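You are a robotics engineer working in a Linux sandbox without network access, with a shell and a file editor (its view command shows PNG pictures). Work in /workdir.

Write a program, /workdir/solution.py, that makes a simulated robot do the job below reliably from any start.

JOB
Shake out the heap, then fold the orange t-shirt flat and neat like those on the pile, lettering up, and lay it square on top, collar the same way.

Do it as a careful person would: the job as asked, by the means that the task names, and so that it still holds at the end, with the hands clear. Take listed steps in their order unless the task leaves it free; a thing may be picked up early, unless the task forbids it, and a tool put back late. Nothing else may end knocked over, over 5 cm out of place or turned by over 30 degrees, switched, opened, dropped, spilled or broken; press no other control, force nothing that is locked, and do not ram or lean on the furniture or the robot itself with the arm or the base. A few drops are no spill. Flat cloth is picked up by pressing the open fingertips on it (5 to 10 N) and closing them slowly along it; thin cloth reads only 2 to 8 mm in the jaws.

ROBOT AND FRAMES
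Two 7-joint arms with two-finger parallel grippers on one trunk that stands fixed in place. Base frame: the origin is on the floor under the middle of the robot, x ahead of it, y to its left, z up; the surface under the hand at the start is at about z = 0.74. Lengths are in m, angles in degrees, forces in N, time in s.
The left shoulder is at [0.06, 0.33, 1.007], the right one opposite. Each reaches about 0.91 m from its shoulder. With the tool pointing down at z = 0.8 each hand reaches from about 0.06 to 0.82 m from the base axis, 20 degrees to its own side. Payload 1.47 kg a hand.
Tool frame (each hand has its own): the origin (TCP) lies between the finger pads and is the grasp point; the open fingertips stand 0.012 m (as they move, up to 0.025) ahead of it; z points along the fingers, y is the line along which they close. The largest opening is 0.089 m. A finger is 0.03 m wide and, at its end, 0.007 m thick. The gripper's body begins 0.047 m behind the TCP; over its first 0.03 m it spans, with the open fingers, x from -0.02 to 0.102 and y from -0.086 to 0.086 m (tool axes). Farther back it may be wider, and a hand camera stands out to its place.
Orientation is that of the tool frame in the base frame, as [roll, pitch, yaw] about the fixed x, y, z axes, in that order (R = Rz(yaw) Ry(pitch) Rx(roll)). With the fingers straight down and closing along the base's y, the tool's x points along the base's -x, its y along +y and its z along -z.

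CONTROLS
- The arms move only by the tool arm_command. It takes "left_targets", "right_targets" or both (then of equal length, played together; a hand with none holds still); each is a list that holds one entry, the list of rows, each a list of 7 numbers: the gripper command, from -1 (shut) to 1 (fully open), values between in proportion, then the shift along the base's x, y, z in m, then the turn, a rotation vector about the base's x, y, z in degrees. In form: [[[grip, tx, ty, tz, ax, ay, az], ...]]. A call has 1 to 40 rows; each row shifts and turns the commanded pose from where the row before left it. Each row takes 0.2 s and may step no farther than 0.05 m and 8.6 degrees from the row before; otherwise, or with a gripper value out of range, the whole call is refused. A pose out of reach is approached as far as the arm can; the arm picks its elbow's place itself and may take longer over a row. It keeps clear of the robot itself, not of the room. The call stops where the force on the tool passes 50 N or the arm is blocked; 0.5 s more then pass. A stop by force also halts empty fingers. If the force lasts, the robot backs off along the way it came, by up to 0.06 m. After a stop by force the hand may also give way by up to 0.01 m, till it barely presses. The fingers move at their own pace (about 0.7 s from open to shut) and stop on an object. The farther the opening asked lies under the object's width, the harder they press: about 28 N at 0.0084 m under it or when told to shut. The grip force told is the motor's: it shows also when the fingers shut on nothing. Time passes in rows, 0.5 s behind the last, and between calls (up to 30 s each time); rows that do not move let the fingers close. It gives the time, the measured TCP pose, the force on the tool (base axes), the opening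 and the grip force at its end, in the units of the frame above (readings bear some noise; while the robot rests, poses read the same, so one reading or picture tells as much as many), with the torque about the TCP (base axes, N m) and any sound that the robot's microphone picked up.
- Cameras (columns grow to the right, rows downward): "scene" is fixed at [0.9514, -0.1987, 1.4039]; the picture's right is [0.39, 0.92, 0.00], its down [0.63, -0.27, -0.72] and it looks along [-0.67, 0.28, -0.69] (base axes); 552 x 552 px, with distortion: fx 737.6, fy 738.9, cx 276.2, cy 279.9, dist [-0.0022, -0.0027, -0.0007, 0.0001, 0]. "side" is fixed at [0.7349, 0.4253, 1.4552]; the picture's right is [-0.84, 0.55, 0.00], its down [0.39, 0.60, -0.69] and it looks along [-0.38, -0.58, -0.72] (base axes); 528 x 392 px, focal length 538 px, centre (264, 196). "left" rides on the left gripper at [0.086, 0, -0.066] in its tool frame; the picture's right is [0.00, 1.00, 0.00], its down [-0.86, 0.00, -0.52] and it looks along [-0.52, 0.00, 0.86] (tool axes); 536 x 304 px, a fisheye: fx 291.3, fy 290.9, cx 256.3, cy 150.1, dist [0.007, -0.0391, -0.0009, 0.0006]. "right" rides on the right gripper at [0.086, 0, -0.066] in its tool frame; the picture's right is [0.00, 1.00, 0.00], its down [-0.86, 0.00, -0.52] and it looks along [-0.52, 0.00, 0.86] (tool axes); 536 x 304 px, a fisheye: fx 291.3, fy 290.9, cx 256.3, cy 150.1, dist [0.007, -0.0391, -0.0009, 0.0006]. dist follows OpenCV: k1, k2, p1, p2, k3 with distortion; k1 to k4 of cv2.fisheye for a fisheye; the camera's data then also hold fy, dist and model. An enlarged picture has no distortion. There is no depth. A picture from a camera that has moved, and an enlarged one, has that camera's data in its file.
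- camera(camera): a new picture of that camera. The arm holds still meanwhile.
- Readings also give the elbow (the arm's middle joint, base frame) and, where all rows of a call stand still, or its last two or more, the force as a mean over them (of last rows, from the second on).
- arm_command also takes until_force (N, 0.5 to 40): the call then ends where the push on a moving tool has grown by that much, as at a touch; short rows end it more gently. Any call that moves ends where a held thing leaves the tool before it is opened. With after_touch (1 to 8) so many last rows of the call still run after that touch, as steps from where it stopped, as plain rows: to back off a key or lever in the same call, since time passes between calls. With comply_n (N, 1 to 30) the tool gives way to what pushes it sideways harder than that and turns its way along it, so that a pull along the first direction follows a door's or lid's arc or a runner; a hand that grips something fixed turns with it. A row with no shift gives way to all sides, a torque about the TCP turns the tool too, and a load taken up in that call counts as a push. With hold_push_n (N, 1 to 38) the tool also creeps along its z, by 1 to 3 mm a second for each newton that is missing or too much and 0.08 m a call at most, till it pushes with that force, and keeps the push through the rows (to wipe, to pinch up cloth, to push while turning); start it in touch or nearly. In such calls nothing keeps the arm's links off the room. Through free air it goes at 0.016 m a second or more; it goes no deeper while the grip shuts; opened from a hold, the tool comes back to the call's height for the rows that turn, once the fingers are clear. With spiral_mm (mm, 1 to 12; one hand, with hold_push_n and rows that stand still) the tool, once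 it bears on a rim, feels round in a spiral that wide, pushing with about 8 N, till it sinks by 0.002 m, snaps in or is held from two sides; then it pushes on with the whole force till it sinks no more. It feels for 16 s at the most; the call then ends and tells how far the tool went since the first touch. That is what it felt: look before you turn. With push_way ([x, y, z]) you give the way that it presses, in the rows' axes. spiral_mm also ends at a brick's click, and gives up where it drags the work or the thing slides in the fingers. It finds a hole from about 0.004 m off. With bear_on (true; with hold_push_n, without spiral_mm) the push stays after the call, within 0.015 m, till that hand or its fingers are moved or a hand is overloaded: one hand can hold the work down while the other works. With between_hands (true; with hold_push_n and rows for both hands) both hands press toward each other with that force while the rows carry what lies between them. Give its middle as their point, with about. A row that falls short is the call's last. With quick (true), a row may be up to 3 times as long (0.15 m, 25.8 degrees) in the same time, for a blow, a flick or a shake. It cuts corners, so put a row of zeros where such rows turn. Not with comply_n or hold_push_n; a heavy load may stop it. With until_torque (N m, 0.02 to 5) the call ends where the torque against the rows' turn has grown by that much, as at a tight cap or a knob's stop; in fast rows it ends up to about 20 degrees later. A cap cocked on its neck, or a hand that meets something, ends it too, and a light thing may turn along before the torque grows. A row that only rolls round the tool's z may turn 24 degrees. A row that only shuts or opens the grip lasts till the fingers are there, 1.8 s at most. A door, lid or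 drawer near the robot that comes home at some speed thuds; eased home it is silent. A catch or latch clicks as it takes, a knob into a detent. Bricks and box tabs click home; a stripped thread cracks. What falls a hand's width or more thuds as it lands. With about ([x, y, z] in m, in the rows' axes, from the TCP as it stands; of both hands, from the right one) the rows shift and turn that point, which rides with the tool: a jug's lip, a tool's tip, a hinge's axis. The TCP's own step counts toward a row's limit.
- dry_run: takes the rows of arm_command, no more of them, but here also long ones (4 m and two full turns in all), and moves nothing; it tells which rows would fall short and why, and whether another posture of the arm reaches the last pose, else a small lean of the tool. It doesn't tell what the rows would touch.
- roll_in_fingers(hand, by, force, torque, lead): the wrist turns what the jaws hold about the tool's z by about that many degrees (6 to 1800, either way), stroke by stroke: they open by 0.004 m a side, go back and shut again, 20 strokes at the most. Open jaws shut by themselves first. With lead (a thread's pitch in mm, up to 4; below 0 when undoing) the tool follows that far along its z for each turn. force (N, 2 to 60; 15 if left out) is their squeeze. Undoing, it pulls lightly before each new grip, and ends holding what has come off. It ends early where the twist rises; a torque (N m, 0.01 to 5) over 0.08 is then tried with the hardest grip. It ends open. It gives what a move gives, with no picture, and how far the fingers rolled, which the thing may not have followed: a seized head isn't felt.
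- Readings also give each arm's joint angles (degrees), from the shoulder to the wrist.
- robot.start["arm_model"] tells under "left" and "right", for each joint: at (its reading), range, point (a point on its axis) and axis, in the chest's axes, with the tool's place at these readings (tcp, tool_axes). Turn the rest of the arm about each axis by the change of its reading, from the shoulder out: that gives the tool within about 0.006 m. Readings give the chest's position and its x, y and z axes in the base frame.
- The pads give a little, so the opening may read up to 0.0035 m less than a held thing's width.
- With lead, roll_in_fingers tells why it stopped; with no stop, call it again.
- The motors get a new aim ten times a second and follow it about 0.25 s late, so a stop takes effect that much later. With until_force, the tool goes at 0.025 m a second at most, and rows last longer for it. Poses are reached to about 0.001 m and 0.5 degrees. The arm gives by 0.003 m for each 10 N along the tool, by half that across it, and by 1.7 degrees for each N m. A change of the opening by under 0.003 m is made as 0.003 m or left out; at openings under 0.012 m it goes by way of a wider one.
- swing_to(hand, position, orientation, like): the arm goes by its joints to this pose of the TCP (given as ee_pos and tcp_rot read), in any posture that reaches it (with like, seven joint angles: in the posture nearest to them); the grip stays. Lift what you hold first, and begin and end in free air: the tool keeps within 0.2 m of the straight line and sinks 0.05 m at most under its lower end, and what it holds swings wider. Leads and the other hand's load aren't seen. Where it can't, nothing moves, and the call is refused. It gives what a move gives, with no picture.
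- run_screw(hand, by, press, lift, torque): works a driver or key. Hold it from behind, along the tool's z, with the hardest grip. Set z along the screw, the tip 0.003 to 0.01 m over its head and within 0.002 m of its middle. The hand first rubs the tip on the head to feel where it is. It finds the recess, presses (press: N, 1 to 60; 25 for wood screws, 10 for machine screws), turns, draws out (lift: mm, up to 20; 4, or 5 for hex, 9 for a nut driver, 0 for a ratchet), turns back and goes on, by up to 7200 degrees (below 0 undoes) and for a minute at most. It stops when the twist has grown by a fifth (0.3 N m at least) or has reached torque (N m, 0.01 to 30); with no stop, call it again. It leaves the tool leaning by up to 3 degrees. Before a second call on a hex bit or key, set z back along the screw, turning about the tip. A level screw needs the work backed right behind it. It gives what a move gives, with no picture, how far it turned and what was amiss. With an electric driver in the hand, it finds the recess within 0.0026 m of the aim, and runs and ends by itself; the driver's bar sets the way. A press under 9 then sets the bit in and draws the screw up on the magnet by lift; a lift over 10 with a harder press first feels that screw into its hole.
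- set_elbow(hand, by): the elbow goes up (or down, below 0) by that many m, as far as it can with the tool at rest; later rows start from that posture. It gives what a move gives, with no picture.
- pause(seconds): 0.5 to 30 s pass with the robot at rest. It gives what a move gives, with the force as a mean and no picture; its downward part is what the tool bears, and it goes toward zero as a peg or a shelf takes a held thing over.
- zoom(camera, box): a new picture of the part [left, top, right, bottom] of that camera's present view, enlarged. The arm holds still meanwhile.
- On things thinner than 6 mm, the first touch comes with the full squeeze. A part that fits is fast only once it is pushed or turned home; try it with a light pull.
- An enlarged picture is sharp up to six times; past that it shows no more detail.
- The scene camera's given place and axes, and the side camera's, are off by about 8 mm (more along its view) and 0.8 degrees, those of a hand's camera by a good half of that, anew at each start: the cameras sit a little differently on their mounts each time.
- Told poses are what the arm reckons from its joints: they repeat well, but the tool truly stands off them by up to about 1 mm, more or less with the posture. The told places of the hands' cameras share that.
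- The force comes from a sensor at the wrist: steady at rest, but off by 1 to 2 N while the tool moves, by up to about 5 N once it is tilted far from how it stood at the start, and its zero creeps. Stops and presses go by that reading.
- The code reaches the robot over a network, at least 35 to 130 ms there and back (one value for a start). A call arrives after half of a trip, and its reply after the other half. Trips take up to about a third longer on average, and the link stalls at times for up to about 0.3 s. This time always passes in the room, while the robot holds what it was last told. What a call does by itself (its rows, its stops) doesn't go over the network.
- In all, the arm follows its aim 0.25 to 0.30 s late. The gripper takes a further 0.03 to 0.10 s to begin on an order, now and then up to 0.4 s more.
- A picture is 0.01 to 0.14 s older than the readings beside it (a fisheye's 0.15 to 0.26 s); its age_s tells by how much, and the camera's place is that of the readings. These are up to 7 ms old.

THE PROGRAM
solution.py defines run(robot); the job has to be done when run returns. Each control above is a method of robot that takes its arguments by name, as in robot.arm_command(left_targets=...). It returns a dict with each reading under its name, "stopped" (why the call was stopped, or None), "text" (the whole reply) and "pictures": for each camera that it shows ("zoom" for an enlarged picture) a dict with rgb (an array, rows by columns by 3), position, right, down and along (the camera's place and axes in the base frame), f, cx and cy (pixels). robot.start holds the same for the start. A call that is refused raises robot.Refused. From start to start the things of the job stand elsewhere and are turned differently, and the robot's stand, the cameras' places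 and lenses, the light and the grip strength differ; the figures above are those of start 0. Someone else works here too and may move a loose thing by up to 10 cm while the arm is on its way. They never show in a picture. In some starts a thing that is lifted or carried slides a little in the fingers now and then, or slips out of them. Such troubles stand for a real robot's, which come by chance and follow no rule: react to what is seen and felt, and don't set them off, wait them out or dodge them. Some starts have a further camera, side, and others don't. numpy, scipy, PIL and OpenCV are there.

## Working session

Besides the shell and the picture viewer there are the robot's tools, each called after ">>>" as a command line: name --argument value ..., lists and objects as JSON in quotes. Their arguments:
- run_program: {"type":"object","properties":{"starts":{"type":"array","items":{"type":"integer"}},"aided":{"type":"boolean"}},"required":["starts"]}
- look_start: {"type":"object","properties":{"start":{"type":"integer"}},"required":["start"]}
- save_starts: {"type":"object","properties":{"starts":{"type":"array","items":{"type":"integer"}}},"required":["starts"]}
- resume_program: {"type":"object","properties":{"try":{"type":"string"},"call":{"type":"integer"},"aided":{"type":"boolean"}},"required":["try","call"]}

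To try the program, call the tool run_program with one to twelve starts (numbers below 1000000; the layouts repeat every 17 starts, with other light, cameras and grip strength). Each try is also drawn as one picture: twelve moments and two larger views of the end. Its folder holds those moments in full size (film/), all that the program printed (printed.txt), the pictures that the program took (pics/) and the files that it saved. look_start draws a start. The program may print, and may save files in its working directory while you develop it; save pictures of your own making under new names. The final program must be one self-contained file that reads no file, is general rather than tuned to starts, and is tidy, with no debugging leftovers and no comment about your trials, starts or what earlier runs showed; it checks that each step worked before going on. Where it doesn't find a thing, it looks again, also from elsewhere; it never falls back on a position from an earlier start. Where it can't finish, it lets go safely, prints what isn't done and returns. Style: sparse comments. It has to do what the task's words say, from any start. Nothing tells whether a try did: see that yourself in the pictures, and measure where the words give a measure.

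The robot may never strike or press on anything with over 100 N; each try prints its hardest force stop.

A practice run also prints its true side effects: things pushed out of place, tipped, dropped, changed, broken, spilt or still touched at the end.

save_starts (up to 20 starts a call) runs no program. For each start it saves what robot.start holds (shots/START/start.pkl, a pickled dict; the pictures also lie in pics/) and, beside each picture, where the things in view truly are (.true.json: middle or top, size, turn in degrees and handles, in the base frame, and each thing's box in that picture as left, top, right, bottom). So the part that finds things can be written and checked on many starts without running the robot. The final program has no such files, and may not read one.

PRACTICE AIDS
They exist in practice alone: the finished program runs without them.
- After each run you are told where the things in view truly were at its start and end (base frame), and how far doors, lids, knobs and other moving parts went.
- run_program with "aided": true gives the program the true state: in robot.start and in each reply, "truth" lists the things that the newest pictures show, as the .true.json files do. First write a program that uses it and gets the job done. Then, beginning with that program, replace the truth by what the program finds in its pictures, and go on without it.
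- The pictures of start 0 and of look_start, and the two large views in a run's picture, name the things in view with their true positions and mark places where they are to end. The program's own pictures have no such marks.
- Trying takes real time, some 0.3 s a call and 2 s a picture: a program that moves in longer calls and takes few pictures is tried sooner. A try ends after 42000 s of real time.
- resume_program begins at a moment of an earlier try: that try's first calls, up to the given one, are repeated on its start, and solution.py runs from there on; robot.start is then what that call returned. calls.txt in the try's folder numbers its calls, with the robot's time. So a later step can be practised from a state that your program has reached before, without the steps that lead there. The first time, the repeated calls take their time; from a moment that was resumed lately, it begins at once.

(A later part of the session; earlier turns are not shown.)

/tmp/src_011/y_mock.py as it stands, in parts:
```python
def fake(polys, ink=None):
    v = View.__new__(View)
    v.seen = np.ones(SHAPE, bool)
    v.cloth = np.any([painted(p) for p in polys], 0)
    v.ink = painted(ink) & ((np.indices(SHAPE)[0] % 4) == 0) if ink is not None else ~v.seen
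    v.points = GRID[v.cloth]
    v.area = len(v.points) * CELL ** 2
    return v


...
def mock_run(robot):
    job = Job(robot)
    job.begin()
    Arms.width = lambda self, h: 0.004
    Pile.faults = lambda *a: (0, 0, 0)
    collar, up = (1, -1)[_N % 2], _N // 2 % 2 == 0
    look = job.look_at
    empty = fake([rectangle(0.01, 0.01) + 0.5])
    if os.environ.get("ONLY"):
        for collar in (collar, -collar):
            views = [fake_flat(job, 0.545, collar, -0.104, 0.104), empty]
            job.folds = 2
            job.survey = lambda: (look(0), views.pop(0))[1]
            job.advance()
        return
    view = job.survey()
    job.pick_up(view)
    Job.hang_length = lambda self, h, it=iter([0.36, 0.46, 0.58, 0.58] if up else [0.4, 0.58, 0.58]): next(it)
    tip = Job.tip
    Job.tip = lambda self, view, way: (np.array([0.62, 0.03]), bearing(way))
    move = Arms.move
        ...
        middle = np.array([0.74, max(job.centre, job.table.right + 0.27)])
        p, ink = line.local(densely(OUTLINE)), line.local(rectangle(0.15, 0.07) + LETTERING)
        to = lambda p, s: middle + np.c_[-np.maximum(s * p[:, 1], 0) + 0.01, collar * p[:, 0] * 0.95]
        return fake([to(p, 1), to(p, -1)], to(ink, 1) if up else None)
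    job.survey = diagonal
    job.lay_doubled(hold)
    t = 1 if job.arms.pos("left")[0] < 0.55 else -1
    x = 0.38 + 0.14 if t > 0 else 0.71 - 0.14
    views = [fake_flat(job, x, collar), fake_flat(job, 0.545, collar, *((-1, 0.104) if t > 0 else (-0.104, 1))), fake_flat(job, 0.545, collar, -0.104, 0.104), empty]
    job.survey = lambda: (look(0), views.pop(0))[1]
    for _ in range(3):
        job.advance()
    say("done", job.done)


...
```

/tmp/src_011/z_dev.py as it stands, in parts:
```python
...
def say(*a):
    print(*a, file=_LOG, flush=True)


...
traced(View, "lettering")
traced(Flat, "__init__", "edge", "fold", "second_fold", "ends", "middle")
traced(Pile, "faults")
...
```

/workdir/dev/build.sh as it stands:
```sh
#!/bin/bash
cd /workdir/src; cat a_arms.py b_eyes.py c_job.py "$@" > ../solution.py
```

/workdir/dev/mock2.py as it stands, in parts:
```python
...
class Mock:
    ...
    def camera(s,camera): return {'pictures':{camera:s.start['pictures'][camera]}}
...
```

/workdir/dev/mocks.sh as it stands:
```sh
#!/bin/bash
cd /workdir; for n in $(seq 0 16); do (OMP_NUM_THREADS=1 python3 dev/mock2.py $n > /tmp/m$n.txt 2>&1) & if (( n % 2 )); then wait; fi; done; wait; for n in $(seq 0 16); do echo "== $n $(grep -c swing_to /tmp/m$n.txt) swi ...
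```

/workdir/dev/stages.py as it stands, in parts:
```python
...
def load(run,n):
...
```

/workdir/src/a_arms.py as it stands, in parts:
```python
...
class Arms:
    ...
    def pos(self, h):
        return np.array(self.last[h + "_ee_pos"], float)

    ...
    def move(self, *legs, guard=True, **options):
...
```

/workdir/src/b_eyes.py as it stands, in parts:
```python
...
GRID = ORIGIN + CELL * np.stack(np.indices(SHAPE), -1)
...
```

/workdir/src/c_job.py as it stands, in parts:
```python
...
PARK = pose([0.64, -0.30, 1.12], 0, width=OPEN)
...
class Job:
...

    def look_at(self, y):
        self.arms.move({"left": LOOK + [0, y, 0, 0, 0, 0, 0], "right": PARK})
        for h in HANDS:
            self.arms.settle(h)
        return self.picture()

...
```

View /workdir/v/t.png

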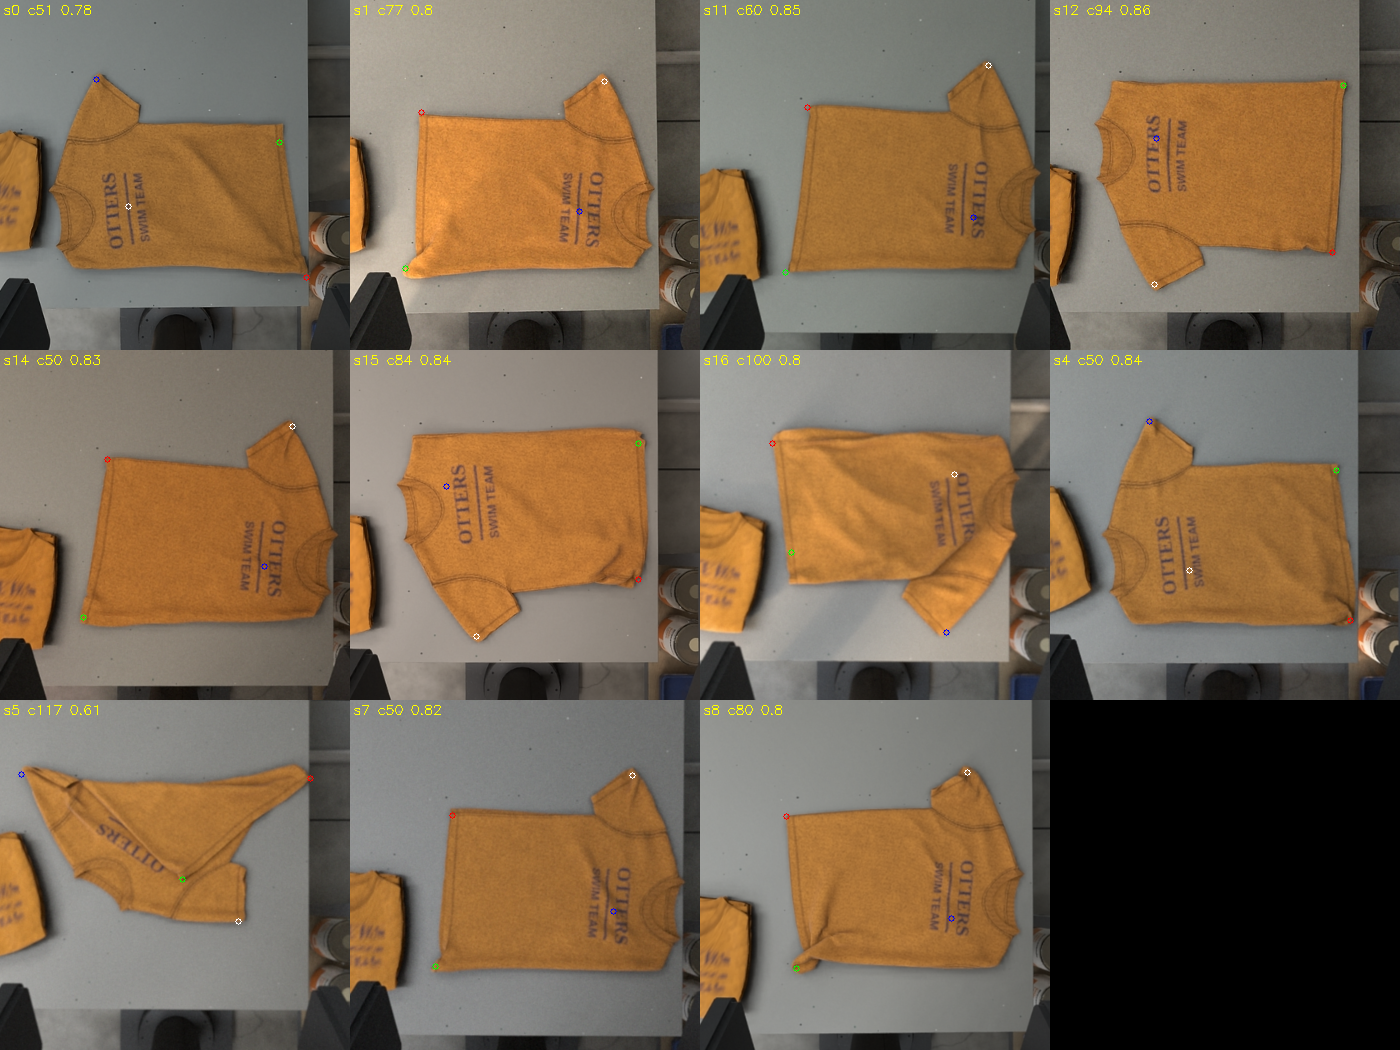

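```bash
cd /workdir && sed -i 's/"edge", "fold", "second_fold"/"edge", "first_fold", "second_fold"/' src/z_dev.py && sed -i 's/Pile.faults = lambda \*a: (0, 0, 0)/Pile.faults = lambda *a: np.zeros(4)/; s/job.survey = lambda: /job.survey = lambda *a: /; s/Arms.width = lambda self, h: 0.004/Arms.width = lambda self, h: 0.006/' src/y_mock.py && python3 - <<'E'
p='/workdir/src/y_mock.py'; s=open(p).read()
s=s.replace("    v.points = GRID[v.cloth]\n","    v.points, v.clear, v.overhanging = GRID[v.cloth], v.seen, v.cloth\n")
open(p,'w').write(s)
E
cat > src/v_b3.py <<'E'


def variant():
    global STRETCH, LIMIT
    LIMIT = 280
    STRETCH = (0.0, 0.006)[_N % 2]
    say("variant", STRETCH)


_stack = Job.stack


def _stack_then_snap(self, frame, view):
    failed = None
    try:
        _stack(self, frame, view)
    except Trouble as t:
        if not self.on_pile:
            raise
        failed = t
    for c in ("scene", "side"):
        if c in self.robot.start["pictures"]:
            self.robot.camera(camera=c)
    say("STACKED", failed)
    if failed:
        raise failed


Job.stack = _stack_then_snap
E
dev/build.sh z_dev.py y_mock.py && time dev/mocks.sh
```

```text
== 0 6 swings [78 t=128.4] zoom left [] cpu 8.116000890731812
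[73 t=124.0] arm_command 7 {} 
    ! ELBOW row 6 [ 0.24 -0.44  1.25] [ 0.23 -0.32  1.25] [ 5. 26. -3. 57.  1. 97.  2.]
== 1 5 swings [77 t=127.7] zoom left [] cpu 8.443864107131958
[55 t=93.5] arm_command 6 {} 
    ! ELBOW row 4 [-0.04 -0.1   1.21] [-0.03 -0.06  1.1 ] [ 119.   75. -103.  148.   75.   78.   60.]
[71 t=121.0] arm_command 26 {} 
    ! right row 19 fast joint [  5.  -3. -12.   7. -37.  11.  46.]
[73 t=124.8] arm_command 7 {} 
    ! ELBOW row 2 [ 0.16 -0.31  1.31] [ 0.11 -0.21  1.27] [ 90.  20. -65.  97.  36.  72. -37.]
== 2 4 swings [70 t=114.4] zoom left [] cpu 8.671934366226196
== 3 3 swings [70 t=123.1] zoom left [] cpu 6.958626985549927
TROUBLE in second_fold : the first fold is out of place
[70 t=123.1] zoom left []
TROUBLE in pick_up : the shirt isn't in view
== 4 5 swings [77 t=127.1] zoom left [] cpu 9.646716117858887
[72 t=122.7] arm_command 6 {} 
    ! ELBOW row 5 [ 0.23 -0.43  1.26] [ 0.23 -0.31  1.25] [ 12.  26. -15.  57.   7.  97.  -0.]
== 5 6 swings [78 t=128.6] zoom left [] cpu 10.23730993270874
[72 t=122.1] arm_command 27 {} 
    ! right row 12 fast joint [ -4.   2.  12.  -2.  38.  -7. -47.]
== 6 5 swings [67 t=114.7] zoom left [] cpu 9.670681476593018
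== 7 3 swings [69 t=112.7] zoom left [] cpu 8.189426183700562
== 8 2 swings [75 t=134.0] zoom left [] cpu 7.718296527862549
TROUBLE in second_fold : the first fold is out of place
[75 t=134.0] zoom left []
TROUBLE in pick_up : the shirt isn't in view
== 9 3 swings [75 t=124.7] zoom left [] cpu 8.320049524307251
== 10 4 swings [70 t=113.6] zoom left [] cpu 8.778958320617676
== 11 3 swings [70 t=123.7] zoom left [] cpu 7.3397040367126465
TROUBLE in second_fold : the first fold is out of place
[70 t=123.7] zoom left []
TROUBLE in pick_up : the shirt isn't in view
== 12 3 swings [74 t=134.7] zoom left [] cpu 7.940587282180786
TROUBLE in second_fold : the first fold is out of place
[74 t=134.7] zoom left []
TROUBLE in pick_up : the shirt isn't in view
== 13 4 swings [72 t=124.4] zoom left [] cpu 7.752818822860718
[69 t=123.0] arm_command 7 {} 
    ! ELBOW row 3 [ 0.13 -0.33  1.32] [ 0.11 -0.22  1.28] [ 91.  19. -79.  96.  29.  79. -24.]
== 14 4 swings [66 t=112.4] zoom left [] cpu 8.883485555648804
[61 t=108.2] arm_command 7 {} 
    ! ELBOW row 6 [ 0.23 -0.43  1.26] [ 0.23 -0.31  1.25] [ 11.  26. -13.  57.   6.  97.   0.]
== 15 4 swings [70 t=114.2] zoom left [] cpu 10.137414932250977
== 16 5 swings [77 t=127.1] zoom left [] cpu 8.614052295684814
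[72 t=122.9] arm_command 7 {} 
    ! ELBOW row 6 [ 0.23 -0.42  1.26] [ 0.23 -0.3   1.25] [ 13.  26. -16.  57.   7.  97.  -1.]
real	1m25.134s
user	2m29.587s
sys	0m2.597s
```

```bash
cd /workdir && grep -B8 "TROUBLE in second_fold" /tmp/m3.txt | cut -c1-250; sed -n '/^\[70 t/,$p' /tmp/m0.txt | cut -c1-170
```

```text
[48 t=80.7] arm_command 6 {} 
    l p=[0.44, -0.0, 1.35] w=0.0890 f=[0, 0, 0] q=[53, 5, 0, 55, -23, 97, 45] room 0.038
    r p=[0.64, -0.3, 1.12] w=0.0890 f=[0, 0, 0] q=[37, 38, -67, 56, 36, 104, -14] room 0.041 gap 0.178
[49 t=80.7] zoom left []
  = lettering [[-0.073, 0.303], [0.064, 0.373]]
  = Flat {'view': ('View', 0.137, 648), 'frame': ('Frame', [0.549, 0.222], -88.5), 'letters': [[-0.073, 0.303], [0.064, 0.373]], 'open': {1: np.False_, -1: np.True_}, 'collar': -0.012}
> fold_grips <solution.Flat object at 0x7f3ec7b97d90> -1 True
  = edge [-0.026, 0.109]
TROUBLE in second_fold : the first fold is out of place
[70 t=114.0] arm_command 10 {'hold_push_n': 10} 
    l p=[0.472, -0.019, 0.77] w=0.0040 f=[0, 0, 0] q=[37, 26, 6, 123, -70, 25, 109] room 0.044
    r p=[0.585, -0.013, 0.767] w=0.0040 f=[0, 0, 0] q=[19, 43, 15, 91, -14, 48, 26] room 0.063 gap 0.034
[71 t=120.2] arm_command 28 {} 
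    l p=[0.41, 0.428, 0.826] w=0.0040 f=[0, 0, 0] q=[45, 21, -77, 136, 49, 70, -154] room 0.062
    r p=[0.41, 0.311, 0.824] w=0.0040 f=[0, 0, 0] q=[59, 57, 5, 56, -5, 59, 143] room 0.041 gap 0.089
[72 t=122.0] arm_command 6 {} 
    l p=[0.354, 0.428, 0.936] w=0.0500 f=[0, 0, 0] q=[79, 32, -123, 137, 43, 91, -155] room 0.060
    r p=[0.353, 0.311, 0.934] w=0.0500 f=[0, 0, 0] q=[62, 46, 6, 57, -4, 70, 147] room 0.044 gap 0.043
[73 t=124.0] arm_command 7 {} 
    l p=[0.44, 0.363, 1.35] w=0.0890 f=[0, 0, 0] q=[68, 47, -150, 79, 64, 121, -44] room 0.031
    r p=[0.64, -0.3, 1.12] w=0.0890 f=[0, 0, 0] q=[5, 26, -3, 57, 1, 97, 2] room -0.028 gap 0.370
    ! ELBOW row 6 [ 0.24 -0.44  1.25] [ 0.23 -0.32  1.25] [ 5. 26. -3. 57.  1. 97.  2.]
[74 t=125.5] swing_to 0 {'hand': 'left'} 
    l p=[0.44, 0.363, 1.35] w=0.0890 f=[0, 0, 0] q=[23, -25, -17, 84, -10, 91, 4] room 0.127
    r p=[0.64, -0.3, 1.12] w=0.0890 f=[0, 0, 0] q=[5, 26, -3, 57, 1, 97, 2] room -0.028 gap 0.558
[75 t=127.0] swing_to 0 {'hand': 'right'} 
    l p=[0.44, 0.363, 1.35] w=0.0890 f=[0, 0, 0] q=[23, -25, -17, 84, -10, 91, 4] room 0.127
    r p=[0.64, -0.3, 1.12] w=0.0890 f=[0, 0, 0] q=[40, 45, -81, 54, 47, 108, -18] room 0.037 gap 0.511
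[76 t=127.0] zoom left []
[77 t=128.4] arm_command 4 {} 
    l p=[0.44, 0.0, 1.35] w=0.0890 f=[0, 0, 0] q=[36, 6, 19, 55, -26, 98, 46] room 0.038
    r p=[0.64, -0.3, 1.12] w=0.0890 f=[0, 0, 0] q=[40, 45, -81, 54, 47, 108, -18] room 0.037 gap 0.174
[78 t=128.4] zoom left []
done True
cpu 8.116000890731812
```

```bash
cd /workdir && grep -h "room -" runs/011_start*/log.txt runs/010_start*/log.txt | awk '{print}' | cut -c1-150 | sort -t'-' -k9 | head -20; python3 - <<'E'
import json,glob
for n in (0,9):
    f=glob.glob(f'/workdir/shots/{n}/**/*scene*.true.json',recursive=True)[0]
    for u in json.load(open(f)): print(n,{k:v for k,v in u.items() if k in('name','centre','middle','top','size')})
E
ls runs/011_start8/film
```

```text
    r p=[0.579, -0.12, 1.092] w=0.0889 f=[0.1, -0.2, -0.3] q=[20, 18, 3, 73, -1, 89, -137] room -0.012 gap 0.250
    r p=[0.58, -0.119, 1.063] w=0.0888 f=[0.1, 0.8, -0.6] q=[55, 22, -43, 79, 14, 85, -147] room -0.002 gap 0.236
    r p=[0.58, -0.119, 1.063] w=0.0888 f=[0.1, 0.8, -0.6] q=[55, 22, -43, 79, 14, 85, -147] room -0.002 gap 0.236
    r p=[0.58, -0.119, 1.078] w=0.0889 f=[-0.1, -0.4, -0.3] q=[21, 18, 1, 76, 0, 86, -138] room -0.013 gap 0.249
    r p=[0.58, -0.119, 1.09] w=0.0889 f=[0.4, 0.2, 0.0] q=[21, 18, 1, 73, 0, 89, -138] room -0.011 gap 0.248
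    r p=[0.58, -0.12, 1.025] w=0.0888 f=[0.3, 0.0, -0.1] q=[21, 16, 1, 86, 0, 77, -138] room -0.017 gap 0.249
    r p=[0.58, -0.12, 1.046] w=0.0889 f=[-0.1, -0.1, -0.5] q=[47, 19, -31, 82, 10, 81, -144] room -0.009 gap 0.243
    r p=[0.58, -0.12, 1.047] w=0.0889 f=[-0.1, 0.1, 0.0] q=[47, 19, -31, 83, 10, 81, -144] room -0.010 gap 0.240
    r p=[0.58, -0.12, 1.06] w=0.0889 f=[0.0, 0.1, -0.4] q=[47, 19, -31, 80, 10, 84, -144] room -0.008 gap 0.240
    r p=[0.58, -0.12, 1.06] w=0.0889 f=[0.1, 0.0, -0.1] q=[47, 19, -31, 80, 10, 84, -144] room -0.008 gap 0.237
    r p=[0.58, -0.12, 1.078] w=0.0889 f=[-0.4, -0.6, -0.2] q=[21, 17, 1, 77, 0, 86, -138] room -0.014 gap 0.250
    r p=[0.58, -0.121, 1.069] w=0.0888 f=[0.0, 0.2, 0.0] q=[56, 21, -44, 79, 14, 86, -147] room -0.002 gap 0.237
    r p=[0.58, -0.121, 1.069] w=0.0888 f=[0.0, 0.2, 0.0] q=[56, 21, -44, 79, 14, 86, -147] room -0.002 gap 0.237
    r p=[0.58, -0.121, 1.111] w=0.0887 f=[0.3, 0.2, 0.1] q=[18, 20, 6, 68, -2, 93, -137] room -0.007 gap 0.251
    r p=[0.58, -0.121, 1.111] w=0.0888 f=[0.1, -0.1, 0.1] q=[34, 19, -16, 69, 5, 92, -142] room -0.008 gap 0.246
    r p=[0.58, -0.121, 1.111] w=0.0888 f=[0.1, -0.1, 0.1] q=[34, 19, -16, 69, 5, 92, -142] room -0.008 gap 0.246
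    r p=[0.581, -0.12, 1.044] w=0.0887 f=[0.2, -0.1, -0.6] q=[47, 19, -31, 82, 10, 81, -145] room -0.008 gap 0.242
    r p=[0.601, 0.355, 1.037] w=0.0080 f=[-1.3, 1.2, 1.7] q=[60, 57, -13, 53, 33, 9, 109] room -0.004 gap 0.168
    r p=[0.616, 0.365, 1.03] w=0.0091 f=[1.8, 1.9, -1.6] q=[49, 64, 3, 49, -10, -8, 126] room -0.006 gap 0.166
    r p=[0.63, 0.351, 1.029] w=0.0077 f=[0.3, 0.4, -1.7] q=[65, 68, -37, 50, 175, 42, -175] room -0.029 gap 0.166
00_0s.png
01_18s.png
02_47s.png
03_67s.png
04_94s.png
05_112s.png
06_129s.png
07_148s.png
08_171s.png
09_192s.png
10_220s.png
11_256s.pngTraceback (most recent call last):
  File "<stdin>", line 4, in <module>
AttributeError: 'str' object has no attribute 'items'
```

View /workdir/runs/011_start8/film.png

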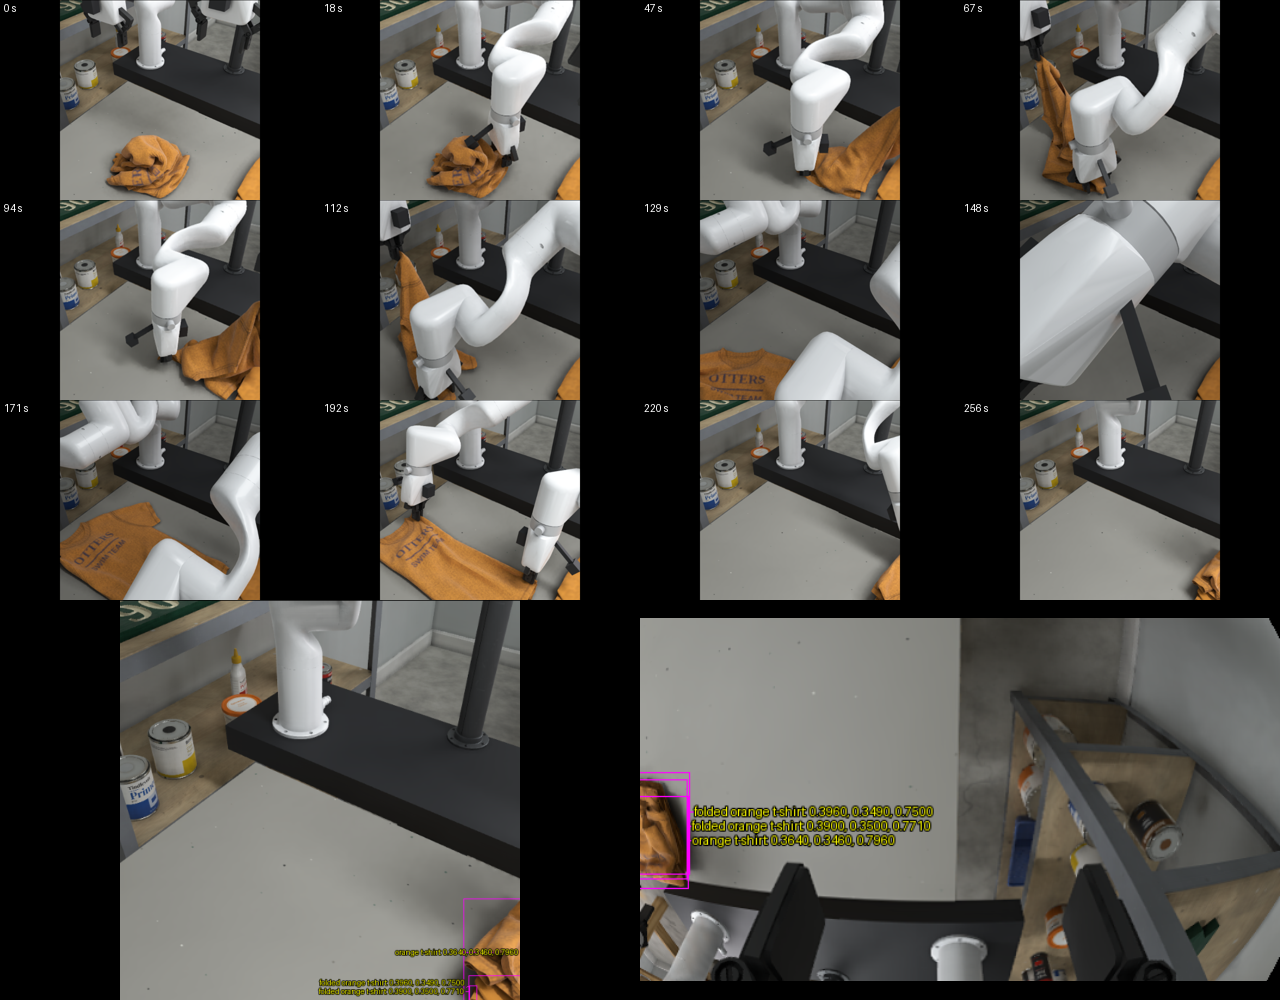

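```bash
cd /workdir && grep -H "room -" runs/011_start*/log.txt runs/010_start*/log.txt runs/009_start*/log.txt | grep -v "p=\[0.5[78][0-9]*, -0.1[12]" | cut -c6-170 | head -30; sed -i 's/(-1, 0.104) if t > 0 else (-0.104, 1)/(-1, 0.094) if t > 0 else (-0.094, 1)/' src/y_mock.py; dev/build.sh z_dev.py v_b3.py; python3 -c "import ast;ast.parse(open('solution.py').read())"; rm -rf /tmp/src_012; cp -r src /tmp/src_012
```

```text
011_start0/log.txt:    r p=[0.66, 0.304, 1.033] w=0.0077 f=[-0.2, 0.3, -0.2] q=[42, 56, 6, 55, -14, 6, 136] room -0.011 gap 0.172
011_start0/log.txt:    r p=[0.641, -0.297, 1.12] w=0.0888 f=[-0.1, -0.5, 0.0] q=[1, 26, 4, 56, -2, 98, 4] room -0.033 gap 0.377
011_start0/log.txt:    r p=[0.641, -0.296, 1.12] w=0.0888 f=[-0.1, -0.4, 0.1] q=[1, 26, 4, 56, -2, 98, 4] room -0.033 gap 0.563
011_start1/log.txt:    r p=[0.63, 0.351, 1.029] w=0.0077 f=[0.3, 0.4, -1.7] q=[65, 68, -37, 50, 175, 42, -175] room -0.029 gap 0.166
011_start15/log.txt:    r p=[0.601, 0.355, 1.037] w=0.0080 f=[-1.3, 1.2, 1.7] q=[60, 57, -13, 53, 33, 9, 109] room -0.004 gap 0.168
011_start4/log.txt:    r p=[0.616, 0.365, 1.03] w=0.0091 f=[1.8, 1.9, -1.6] q=[49, 64, 3, 49, -10, -8, 126] room -0.006 gap 0.166
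009_start0/log.txt:    r p=[0.64, -0.301, 1.12] w=0.0888 f=[-0.3, -0.7, 0.7] q=[-4, 26, 12, 57, -5, 97, 5] room -0.042 gap 0.322
009_start5/log.txt:    r p=[0.341, -0.231, 0.889] w=0.0502 f=[0.7, -0.4, 0.3] q=[122, 78, -116, 151, 62, 92, 57] room -0.003 gap 0.222
```

```bash
cd /workdir && python3 - <<'E'
p='src/c_job.py'; s=open(p).read()
a='''    def look_at(self, y):
'''
assert s.count(a)==1
s=s.replace(a,a+'''        if self.arms.pos("right")[1] > 0.15:
            self.arms.move({"right": PARK + [0, 0.25, 0, 0, 0, 0, 0]})
''')
open(p,'w').write(s)
E
dev/build.sh z_dev.py y_mock.py && time dev/mocks.sh
```

```text
== 0 7 swings [80 t=131.1] zoom left [] cpu 11.876873970031738
== 1 4 swings [77 t=127.4] zoom left [] cpu 12.532662868499756
[55 t=93.5] arm_command 6 {} 
    ! ELBOW row 4 [-0.04 -0.1   1.21] [-0.03 -0.06  1.1 ] [ 119.   75. -103.  148.   75.   78.   60.]
[71 t=121.0] arm_command 26 {} 
    ! right row 19 fast joint [  5.  -3. -12.   7. -37.  11.  46.]
== 2 5 swings [72 t=116.9] zoom left [] cpu 9.282966375350952
== 3 3 swings [70 t=113.7] zoom left [] cpu 8.939430952072144
== 4 6 swings [79 t=129.8] zoom left [] cpu 9.003496885299683
== 5 6 swings [79 t=130.4] zoom left [] cpu 8.123074293136597
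[72 t=122.1] arm_command 27 {} 
    ! right row 12 fast joint [ -4.   2.  12.  -2.  38.  -7. -47.]
== 6 6 swings [69 t=117.4] zoom left [] cpu 7.622107982635498
== 7 3 swings [70 t=113.7] zoom left [] cpu 7.234222650527954
== 8 6 swings [79 t=129.8] zoom left [] cpu 8.716016292572021
== 9 3 swings [76 t=125.9] zoom left [] cpu 7.167400360107422
== 10 5 swings [72 t=116.5] zoom left [] cpu 7.596355438232422
== 11 3 swings [70 t=114.5] zoom left [] cpu 7.635071039199829
== 12 6 swings [75 t=127.8] zoom left [] cpu 8.222280502319336
== 13 4 swings [73 t=125.6] zoom left [] cpu 6.83069920539856
== 14 5 swings [68 t=115.1] zoom left [] cpu 8.191924095153809
== 15 4 swings [71 t=115.4] zoom left [] cpu 7.479560375213623
== 16 6 swings [79 t=129.8] zoom left [] cpu 8.481554985046387
real	1m23.926s
user	2m29.072s
sys	0m2.468s
```

```bash
cd /workdir && dev/build.sh z_dev.py v_b3.py && python3 -c "import solution" && rm -rf /tmp/src_012 && cp -r src /tmp/src_012
```

```text
(no output)
```

>>> run_program --starts '[17,18,19,20,22,23,26,27,29,30,32,33]' --aided true

```text
start 17: the program ran to its end; ended at 280 s after 108 calls; force stops 0; side effects: none; picture: runs/012_start17/film.png
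truly, at the start (base frame, m): orange t-shirt middle [0.559, 0.04, 0.775], its own corners (two of the hem, then the upper outer ends) [[0.64, 0.036, 0.742], [0.564, 0.017, 0.741], [0.542, 0.138, 0.741], [0.62, -0.033, 0.743]], the middle of its top edge [0.468, 0.093, 0.741], 17% lying open; folded orange t-shirt middle [0.516, 0.367, 0.771], turned -92.0 degrees; folded orange t-shirt middle [0.522, 0.367, 0.75], turned -93.0 degrees
truly, at the end (base frame, m): orange t-shirt middle [0.538, 0.017, 0.745], its own corners (two of the hem, then the upper outer ends) [[0.405, -0.239, 0.748], [0.602, -0.239, 0.751], [0.529, 0.149, 0.744], [0.319, 0.133, 0.752]], the middle of its top edge [0.577, 0.231, 0.742], 75% lying open

start 18: the program ran to its end; ended at 283 s after 115 calls; force stops 0; side effects: team tee is still touched; picture: runs/012_start18/film.png
truly, at the start (base frame, m): orange t-shirt middle [0.559, 0.04, 0.775], its own corners (two of the hem, then the upper outer ends) [[0.64, 0.036, 0.742], [0.564, 0.017, 0.741], [0.542, 0.138, 0.741], [0.62, -0.033, 0.743]], the middle of its top edge [0.468, 0.093, 0.741], 17% lying open; folded orange t-shirt middle [0.512, 0.412, 0.771], turned -84.0 degrees; folded orange t-shirt middle [0.522, 0.418, 0.75], turned -85.0 degrees
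truly, at the end (base frame, m): orange t-shirt middle [0.606, 0.037, 1.101], its own corners (two of the hem, then the upper outer ends) [[0.603, -0.249, 1.192], [0.592, -0.084, 0.95], [0.608, 0.232, 1.114], [0.636, 0.008, 0.921]], the middle of its top edge [0.617, 0.218, 1.106], 20% lying open

start 19: the program ran to its end; ended at 281 s after 110 calls; force stops 0; side effects: team tee is still touched; picture: runs/012_start19/film.png
truly, at the start (base frame, m): orange t-shirt middle [0.559, 0.04, 0.775], its own corners (two of the hem, then the upper outer ends) [[0.64, 0.036, 0.742], [0.564, 0.017, 0.741], [0.542, 0.138, 0.741], [0.62, -0.033, 0.743]], the middle of its top edge [0.468, 0.093, 0.741], 17% lying open; folded orange t-shirt middle [0.517, 0.414, 0.771], turned -107.0 degrees; folded orange t-shirt middle [0.523, 0.411, 0.75], turned -108.0 degrees
truly, at the end (base frame, m): orange t-shirt middle [0.648, 0.043, 0.747], its own corners (two of the hem, then the upper outer ends) [[0.721, -0.265, 0.753], [0.499, -0.049, 0.744], [0.719, 0.265, 0.741], [0.437, -0.013, 0.743]], the middle of its top edge [0.613, 0.215, 0.742], 53% lying open; folded orange t-shirt middle [0.517, 0.414, 0.771], turned -107.0 degrees; folded orange t-shirt middle [0.523, 0.411, 0.75], turned -108.0 degrees

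start 20: the program ran to its end; ended at 283 s after 103 calls; force stops 0; side effects: team tee is still touched; picture: runs/012_start20/film.png
truly, at the start (base frame, m): orange t-shirt middle [0.559, 0.04, 0.775], its own corners (two of the hem, then the upper outer ends) [[0.64, 0.036, 0.742], [0.564, 0.017, 0.741], [0.542, 0.138, 0.741], [0.62, -0.033, 0.743]], the middle of its top edge [0.468, 0.093, 0.741], 17% lying open; folded orange t-shirt middle [0.522, 0.354, 0.771], turned -85.0 degrees; folded orange t-shirt middle [0.532, 0.36, 0.75], turned -87.0 degrees
truly, at the end (base frame, m): orange t-shirt middle [0.55, -0.046, 0.747], its own corners (two of the hem, then the upper outer ends) [[0.603, 0.176, 0.743], [0.512, 0.174, 0.742], [0.594, -0.16, 0.745], [0.481, -0.149, 0.742]], the middle of its top edge [0.545, -0.239, 0.742], 46% lying open; folded orange t-shirt middle [0.522, 0.354, 0.771], turned -85.0 degrees; folded orange t-shirt middle [0.532, 0.36, 0.75], turned -87.0 degrees

start 22: the program ran to its end; ended at 184 s after 70 calls; force stops 0; side effects: none; picture: runs/012_start22/film.png
truly, at the start (base frame, m): orange t-shirt middle [0.559, 0.04, 0.775], its own corners (two of the hem, then the upper outer ends) [[0.64, 0.035, 0.742], [0.564, 0.017, 0.741], [0.542, 0.138, 0.741], [0.62, -0.033, 0.743]], the middle of its top edge [0.468, 0.093, 0.741], 17% lying open; folded orange t-shirt middle [0.504, 0.374, 0.771], turned -71.0 degrees
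truly, at the end (base frame, m): orange t-shirt middle [0.487, 0.377, 0.797], its own corners (two of the hem, then the upper outer ends) [[0.585, 0.473, 0.788], [0.599, 0.394, 0.794], [0.54, 0.412, 0.806], [0.552, 0.371, 0.813]], the middle of its top edge [0.603, 0.403, 0.79], 28% lying open
The shirt lies folded on the pile.

start 23: the program ran to its end; ended at 190 s after 73 calls; force stops 0; side effects: none; picture: runs/012_start23/film.png
truly, at the start (base frame, m): orange t-shirt middle [0.527, 0.01, 0.775], its own corners (two of the hem, then the upper outer ends) [[0.446, 0.015, 0.742], [0.522, 0.033, 0.741], [0.544, -0.088, 0.741], [0.466, 0.083, 0.743]], the middle of its top edge [0.618, -0.043, 0.741], 17% lying open; folded orange t-shirt middle [0.451, 0.353, 0.771], turned -116.0 degrees; folded orange t-shirt middle [0.457, 0.356, 0.75], turned -117.0 degrees
truly, at the end (base frame, m): orange t-shirt middle [0.437, 0.36, 0.796], its own corners (two of the hem, then the upper outer ends) [[0.536, 0.388, 0.791], [0.507, 0.238, 0.783], [0.491, 0.357, 0.799], [0.497, 0.323, 0.803]], the middle of its top edge [0.536, 0.299, 0.783], 29% lying open
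The shirt lies folded on the pile.

start 26: the program ran to its end; ended at 227 s after 85 calls; force stops 0; side effects: none; picture: runs/012_start26/film.png
truly, at the start (base frame, m): orange t-shirt middle [0.527, 0.01, 0.775], its own corners (two of the hem, then the upper outer ends) [[0.446, 0.015, 0.742], [0.522, 0.033, 0.741], [0.544, -0.088, 0.741], [0.466, 0.083, 0.743]], the middle of its top edge [0.618, -0.043, 0.741], 17% lying open; folded orange t-shirt middle [0.419, 0.318, 0.771], turned -105.0 degrees; folded orange t-shirt middle [0.426, 0.314, 0.75], turned -106.0 degrees
truly, at the end (base frame, m): orange t-shirt middle [0.408, 0.323, 0.796], its own corners (two of the hem, then the upper outer ends) [[0.534, 0.371, 0.789], [0.475, 0.296, 0.787], [0.472, 0.315, 0.806], [0.443, 0.296, 0.81]], the middle of its top edge [0.52, 0.284, 0.781], 29% lying open
The shirt lies folded on the pile.

start 27: the program ran to its end; ended at 281 s after 108 calls; force stops 0; side effects: team tee is still touched; picture: runs/012_start27/film.png
truly, at the start (base frame, m): orange t-shirt middle [0.559, 0.04, 0.775], its own corners (two of the hem, then the upper outer ends) [[0.64, 0.036, 0.742], [0.564, 0.017, 0.741], [0.542, 0.138, 0.741], [0.62, -0.033, 0.743]], the middle of its top edge [0.468, 0.093, 0.741], 17% lying open; folded orange t-shirt middle [0.53, 0.368, 0.771], turned -96.0 degrees; folded orange t-shirt middle [0.536, 0.364, 0.75], turned -97.0 degrees
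truly, at the end (base frame, m): orange t-shirt middle [0.655, 0.091, 1.095], its own corners (two of the hem, then the upper outer ends) [[0.723, 0.127, 1.017], [0.678, 0.084, 0.845], [0.637, 0.055, 0.877], [0.655, 0.054, 1.358]], the middle of its top edge [0.666, 0.05, 1.136], 10% lying open; folded orange t-shirt middle [0.53, 0.368, 0.771], turned -96.0 degrees; folded orange t-shirt middle [0.536, 0.364, 0.75], turned -97.0 degrees

start 29: the program ran to its end; ended at 283 s after 110 calls; force stops 0; side effects: team tee is still touched; picture: runs/012_start29/film.png
truly, at the start (base frame, m): orange t-shirt middle [0.559, 0.04, 0.775], its own corners (two of the hem, then the upper outer ends) [[0.64, 0.036, 0.742], [0.564, 0.017, 0.741], [0.542, 0.138, 0.741], [0.62, -0.033, 0.743]], the middle of its top edge [0.468, 0.093, 0.741], 17% lying open; folded orange t-shirt middle [0.456, 0.394, 0.771], turned -95.0 degrees; folded orange t-shirt middle [0.462, 0.391, 0.75], turned -96.0 degrees
truly, at the end (base frame, m): orange t-shirt middle [0.49, 0.174, 0.791], its own corners (two of the hem, then the upper outer ends) [[0.669, 0.022, 0.749], [0.609, 0.114, 0.741], [0.392, 0.244, 0.798], [0.458, 0.089, 0.741]], the middle of its top edge [0.378, 0.247, 0.865], 26% lying open; folded orange t-shirt middle [0.456, 0.394, 0.771], turned -95.0 degrees; folded orange t-shirt middle [0.462, 0.391, 0.75], turned -96.0 degrees

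start 30: the program ran to its end; ended at 164 s after 59 calls; force stops 0; side effects: none; picture: runs/012_start30/film.png
truly, at the start (base frame, m): orange t-shirt middle [0.558, 0.062, 0.777], its own corners (two of the hem, then the upper outer ends) [[0.546, 0.13, 0.742], [0.576, 0.085, 0.742], [0.568, -0.048, 0.741], [0.495, 0.076, 0.745]], the middle of its top edge [0.551, 0.028, 0.798], 17% lying open; folded orange t-shirt middle [0.473, 0.382, 0.771], turned -88.0 degrees; folded orange t-shirt middle [0.481, 0.385, 0.75], turned -89.0 degrees
truly, at the end (base frame, m): orange t-shirt middle [0.459, 0.38, 0.795], its own corners (two of the hem, then the upper outer ends) [[0.563, 0.436, 0.795], [0.578, 0.325, 0.793], [0.532, 0.406, 0.795], [0.497, 0.339, 0.807]], the middle of its top edge [0.568, 0.374, 0.801], 26% lying open
The shirt lies folded on the pile.

start 32: the program ran to its end; ended at 283 s after 93 calls; force stops 0; side effects: team tee is still touched; picture: runs/012_start32/film.png
truly, at the start (base frame, m): orange t-shirt middle [0.559, 0.04, 0.775], its own corners (two of the hem, then the upper outer ends) [[0.64, 0.036, 0.742], [0.564, 0.017, 0.741], [0.542, 0.138, 0.741], [0.62, -0.033, 0.743]], the middle of its top edge [0.468, 0.093, 0.741], 17% lying open; folded orange t-shirt middle [0.449, 0.393, 0.771], turned -82.0 degrees; folded orange t-shirt middle [0.458, 0.401, 0.75], turned -84.0 degrees
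truly, at the end (base frame, m): orange t-shirt middle [0.544, 0.018, 0.749], its own corners (two of the hem, then the upper outer ends) [[0.476, -0.234, 0.741], [0.612, -0.23, 0.745], [0.485, 0.145, 0.741], [0.59, 0.136, 0.746]], the middle of its top edge [0.54, 0.233, 0.742], 50% lying open; folded orange t-shirt middle [0.449, 0.393, 0.771], turned -82.0 degrees; folded orange t-shirt middle [0.458, 0.401, 0.75], turned -84.0 degrees

start 33: the program ran to its end; ended at 283 s after 120 calls; force stops 0; side effects: team tee is still touched; picture: runs/012_start33/film.png
truly, at the start (base frame, m): orange t-shirt middle [0.558, 0.062, 0.777], its own corners (two of the hem, then the upper outer ends) [[0.546, 0.13, 0.742], [0.576, 0.086, 0.742], [0.568, -0.047, 0.741], [0.495, 0.076, 0.745]], the middle of its top edge [0.551, 0.028, 0.798], 17% lying open; folded orange t-shirt middle [0.464, 0.328, 0.771], turned -98.0 degrees; folded orange t-shirt middle [0.47, 0.322, 0.75], turned -100.0 degrees
truly, at the end (base frame, m): orange t-shirt middle [0.59, -0.142, 0.775], its own corners (two of the hem, then the upper outer ends) [[0.501, -0.231, 0.872], [0.484, -0.244, 0.78], [0.626, -0.078, 0.741], [0.589, -0.002, 0.745]], the middle of its top edge [0.67, 0.022, 0.759], 27% lying open; folded orange t-shirt middle [0.471, 0.334, 0.75], turned -106.0 degrees; folded orange t-shirt middle [0.471, 0.345, 0.771], turned -105.0 degrees
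```

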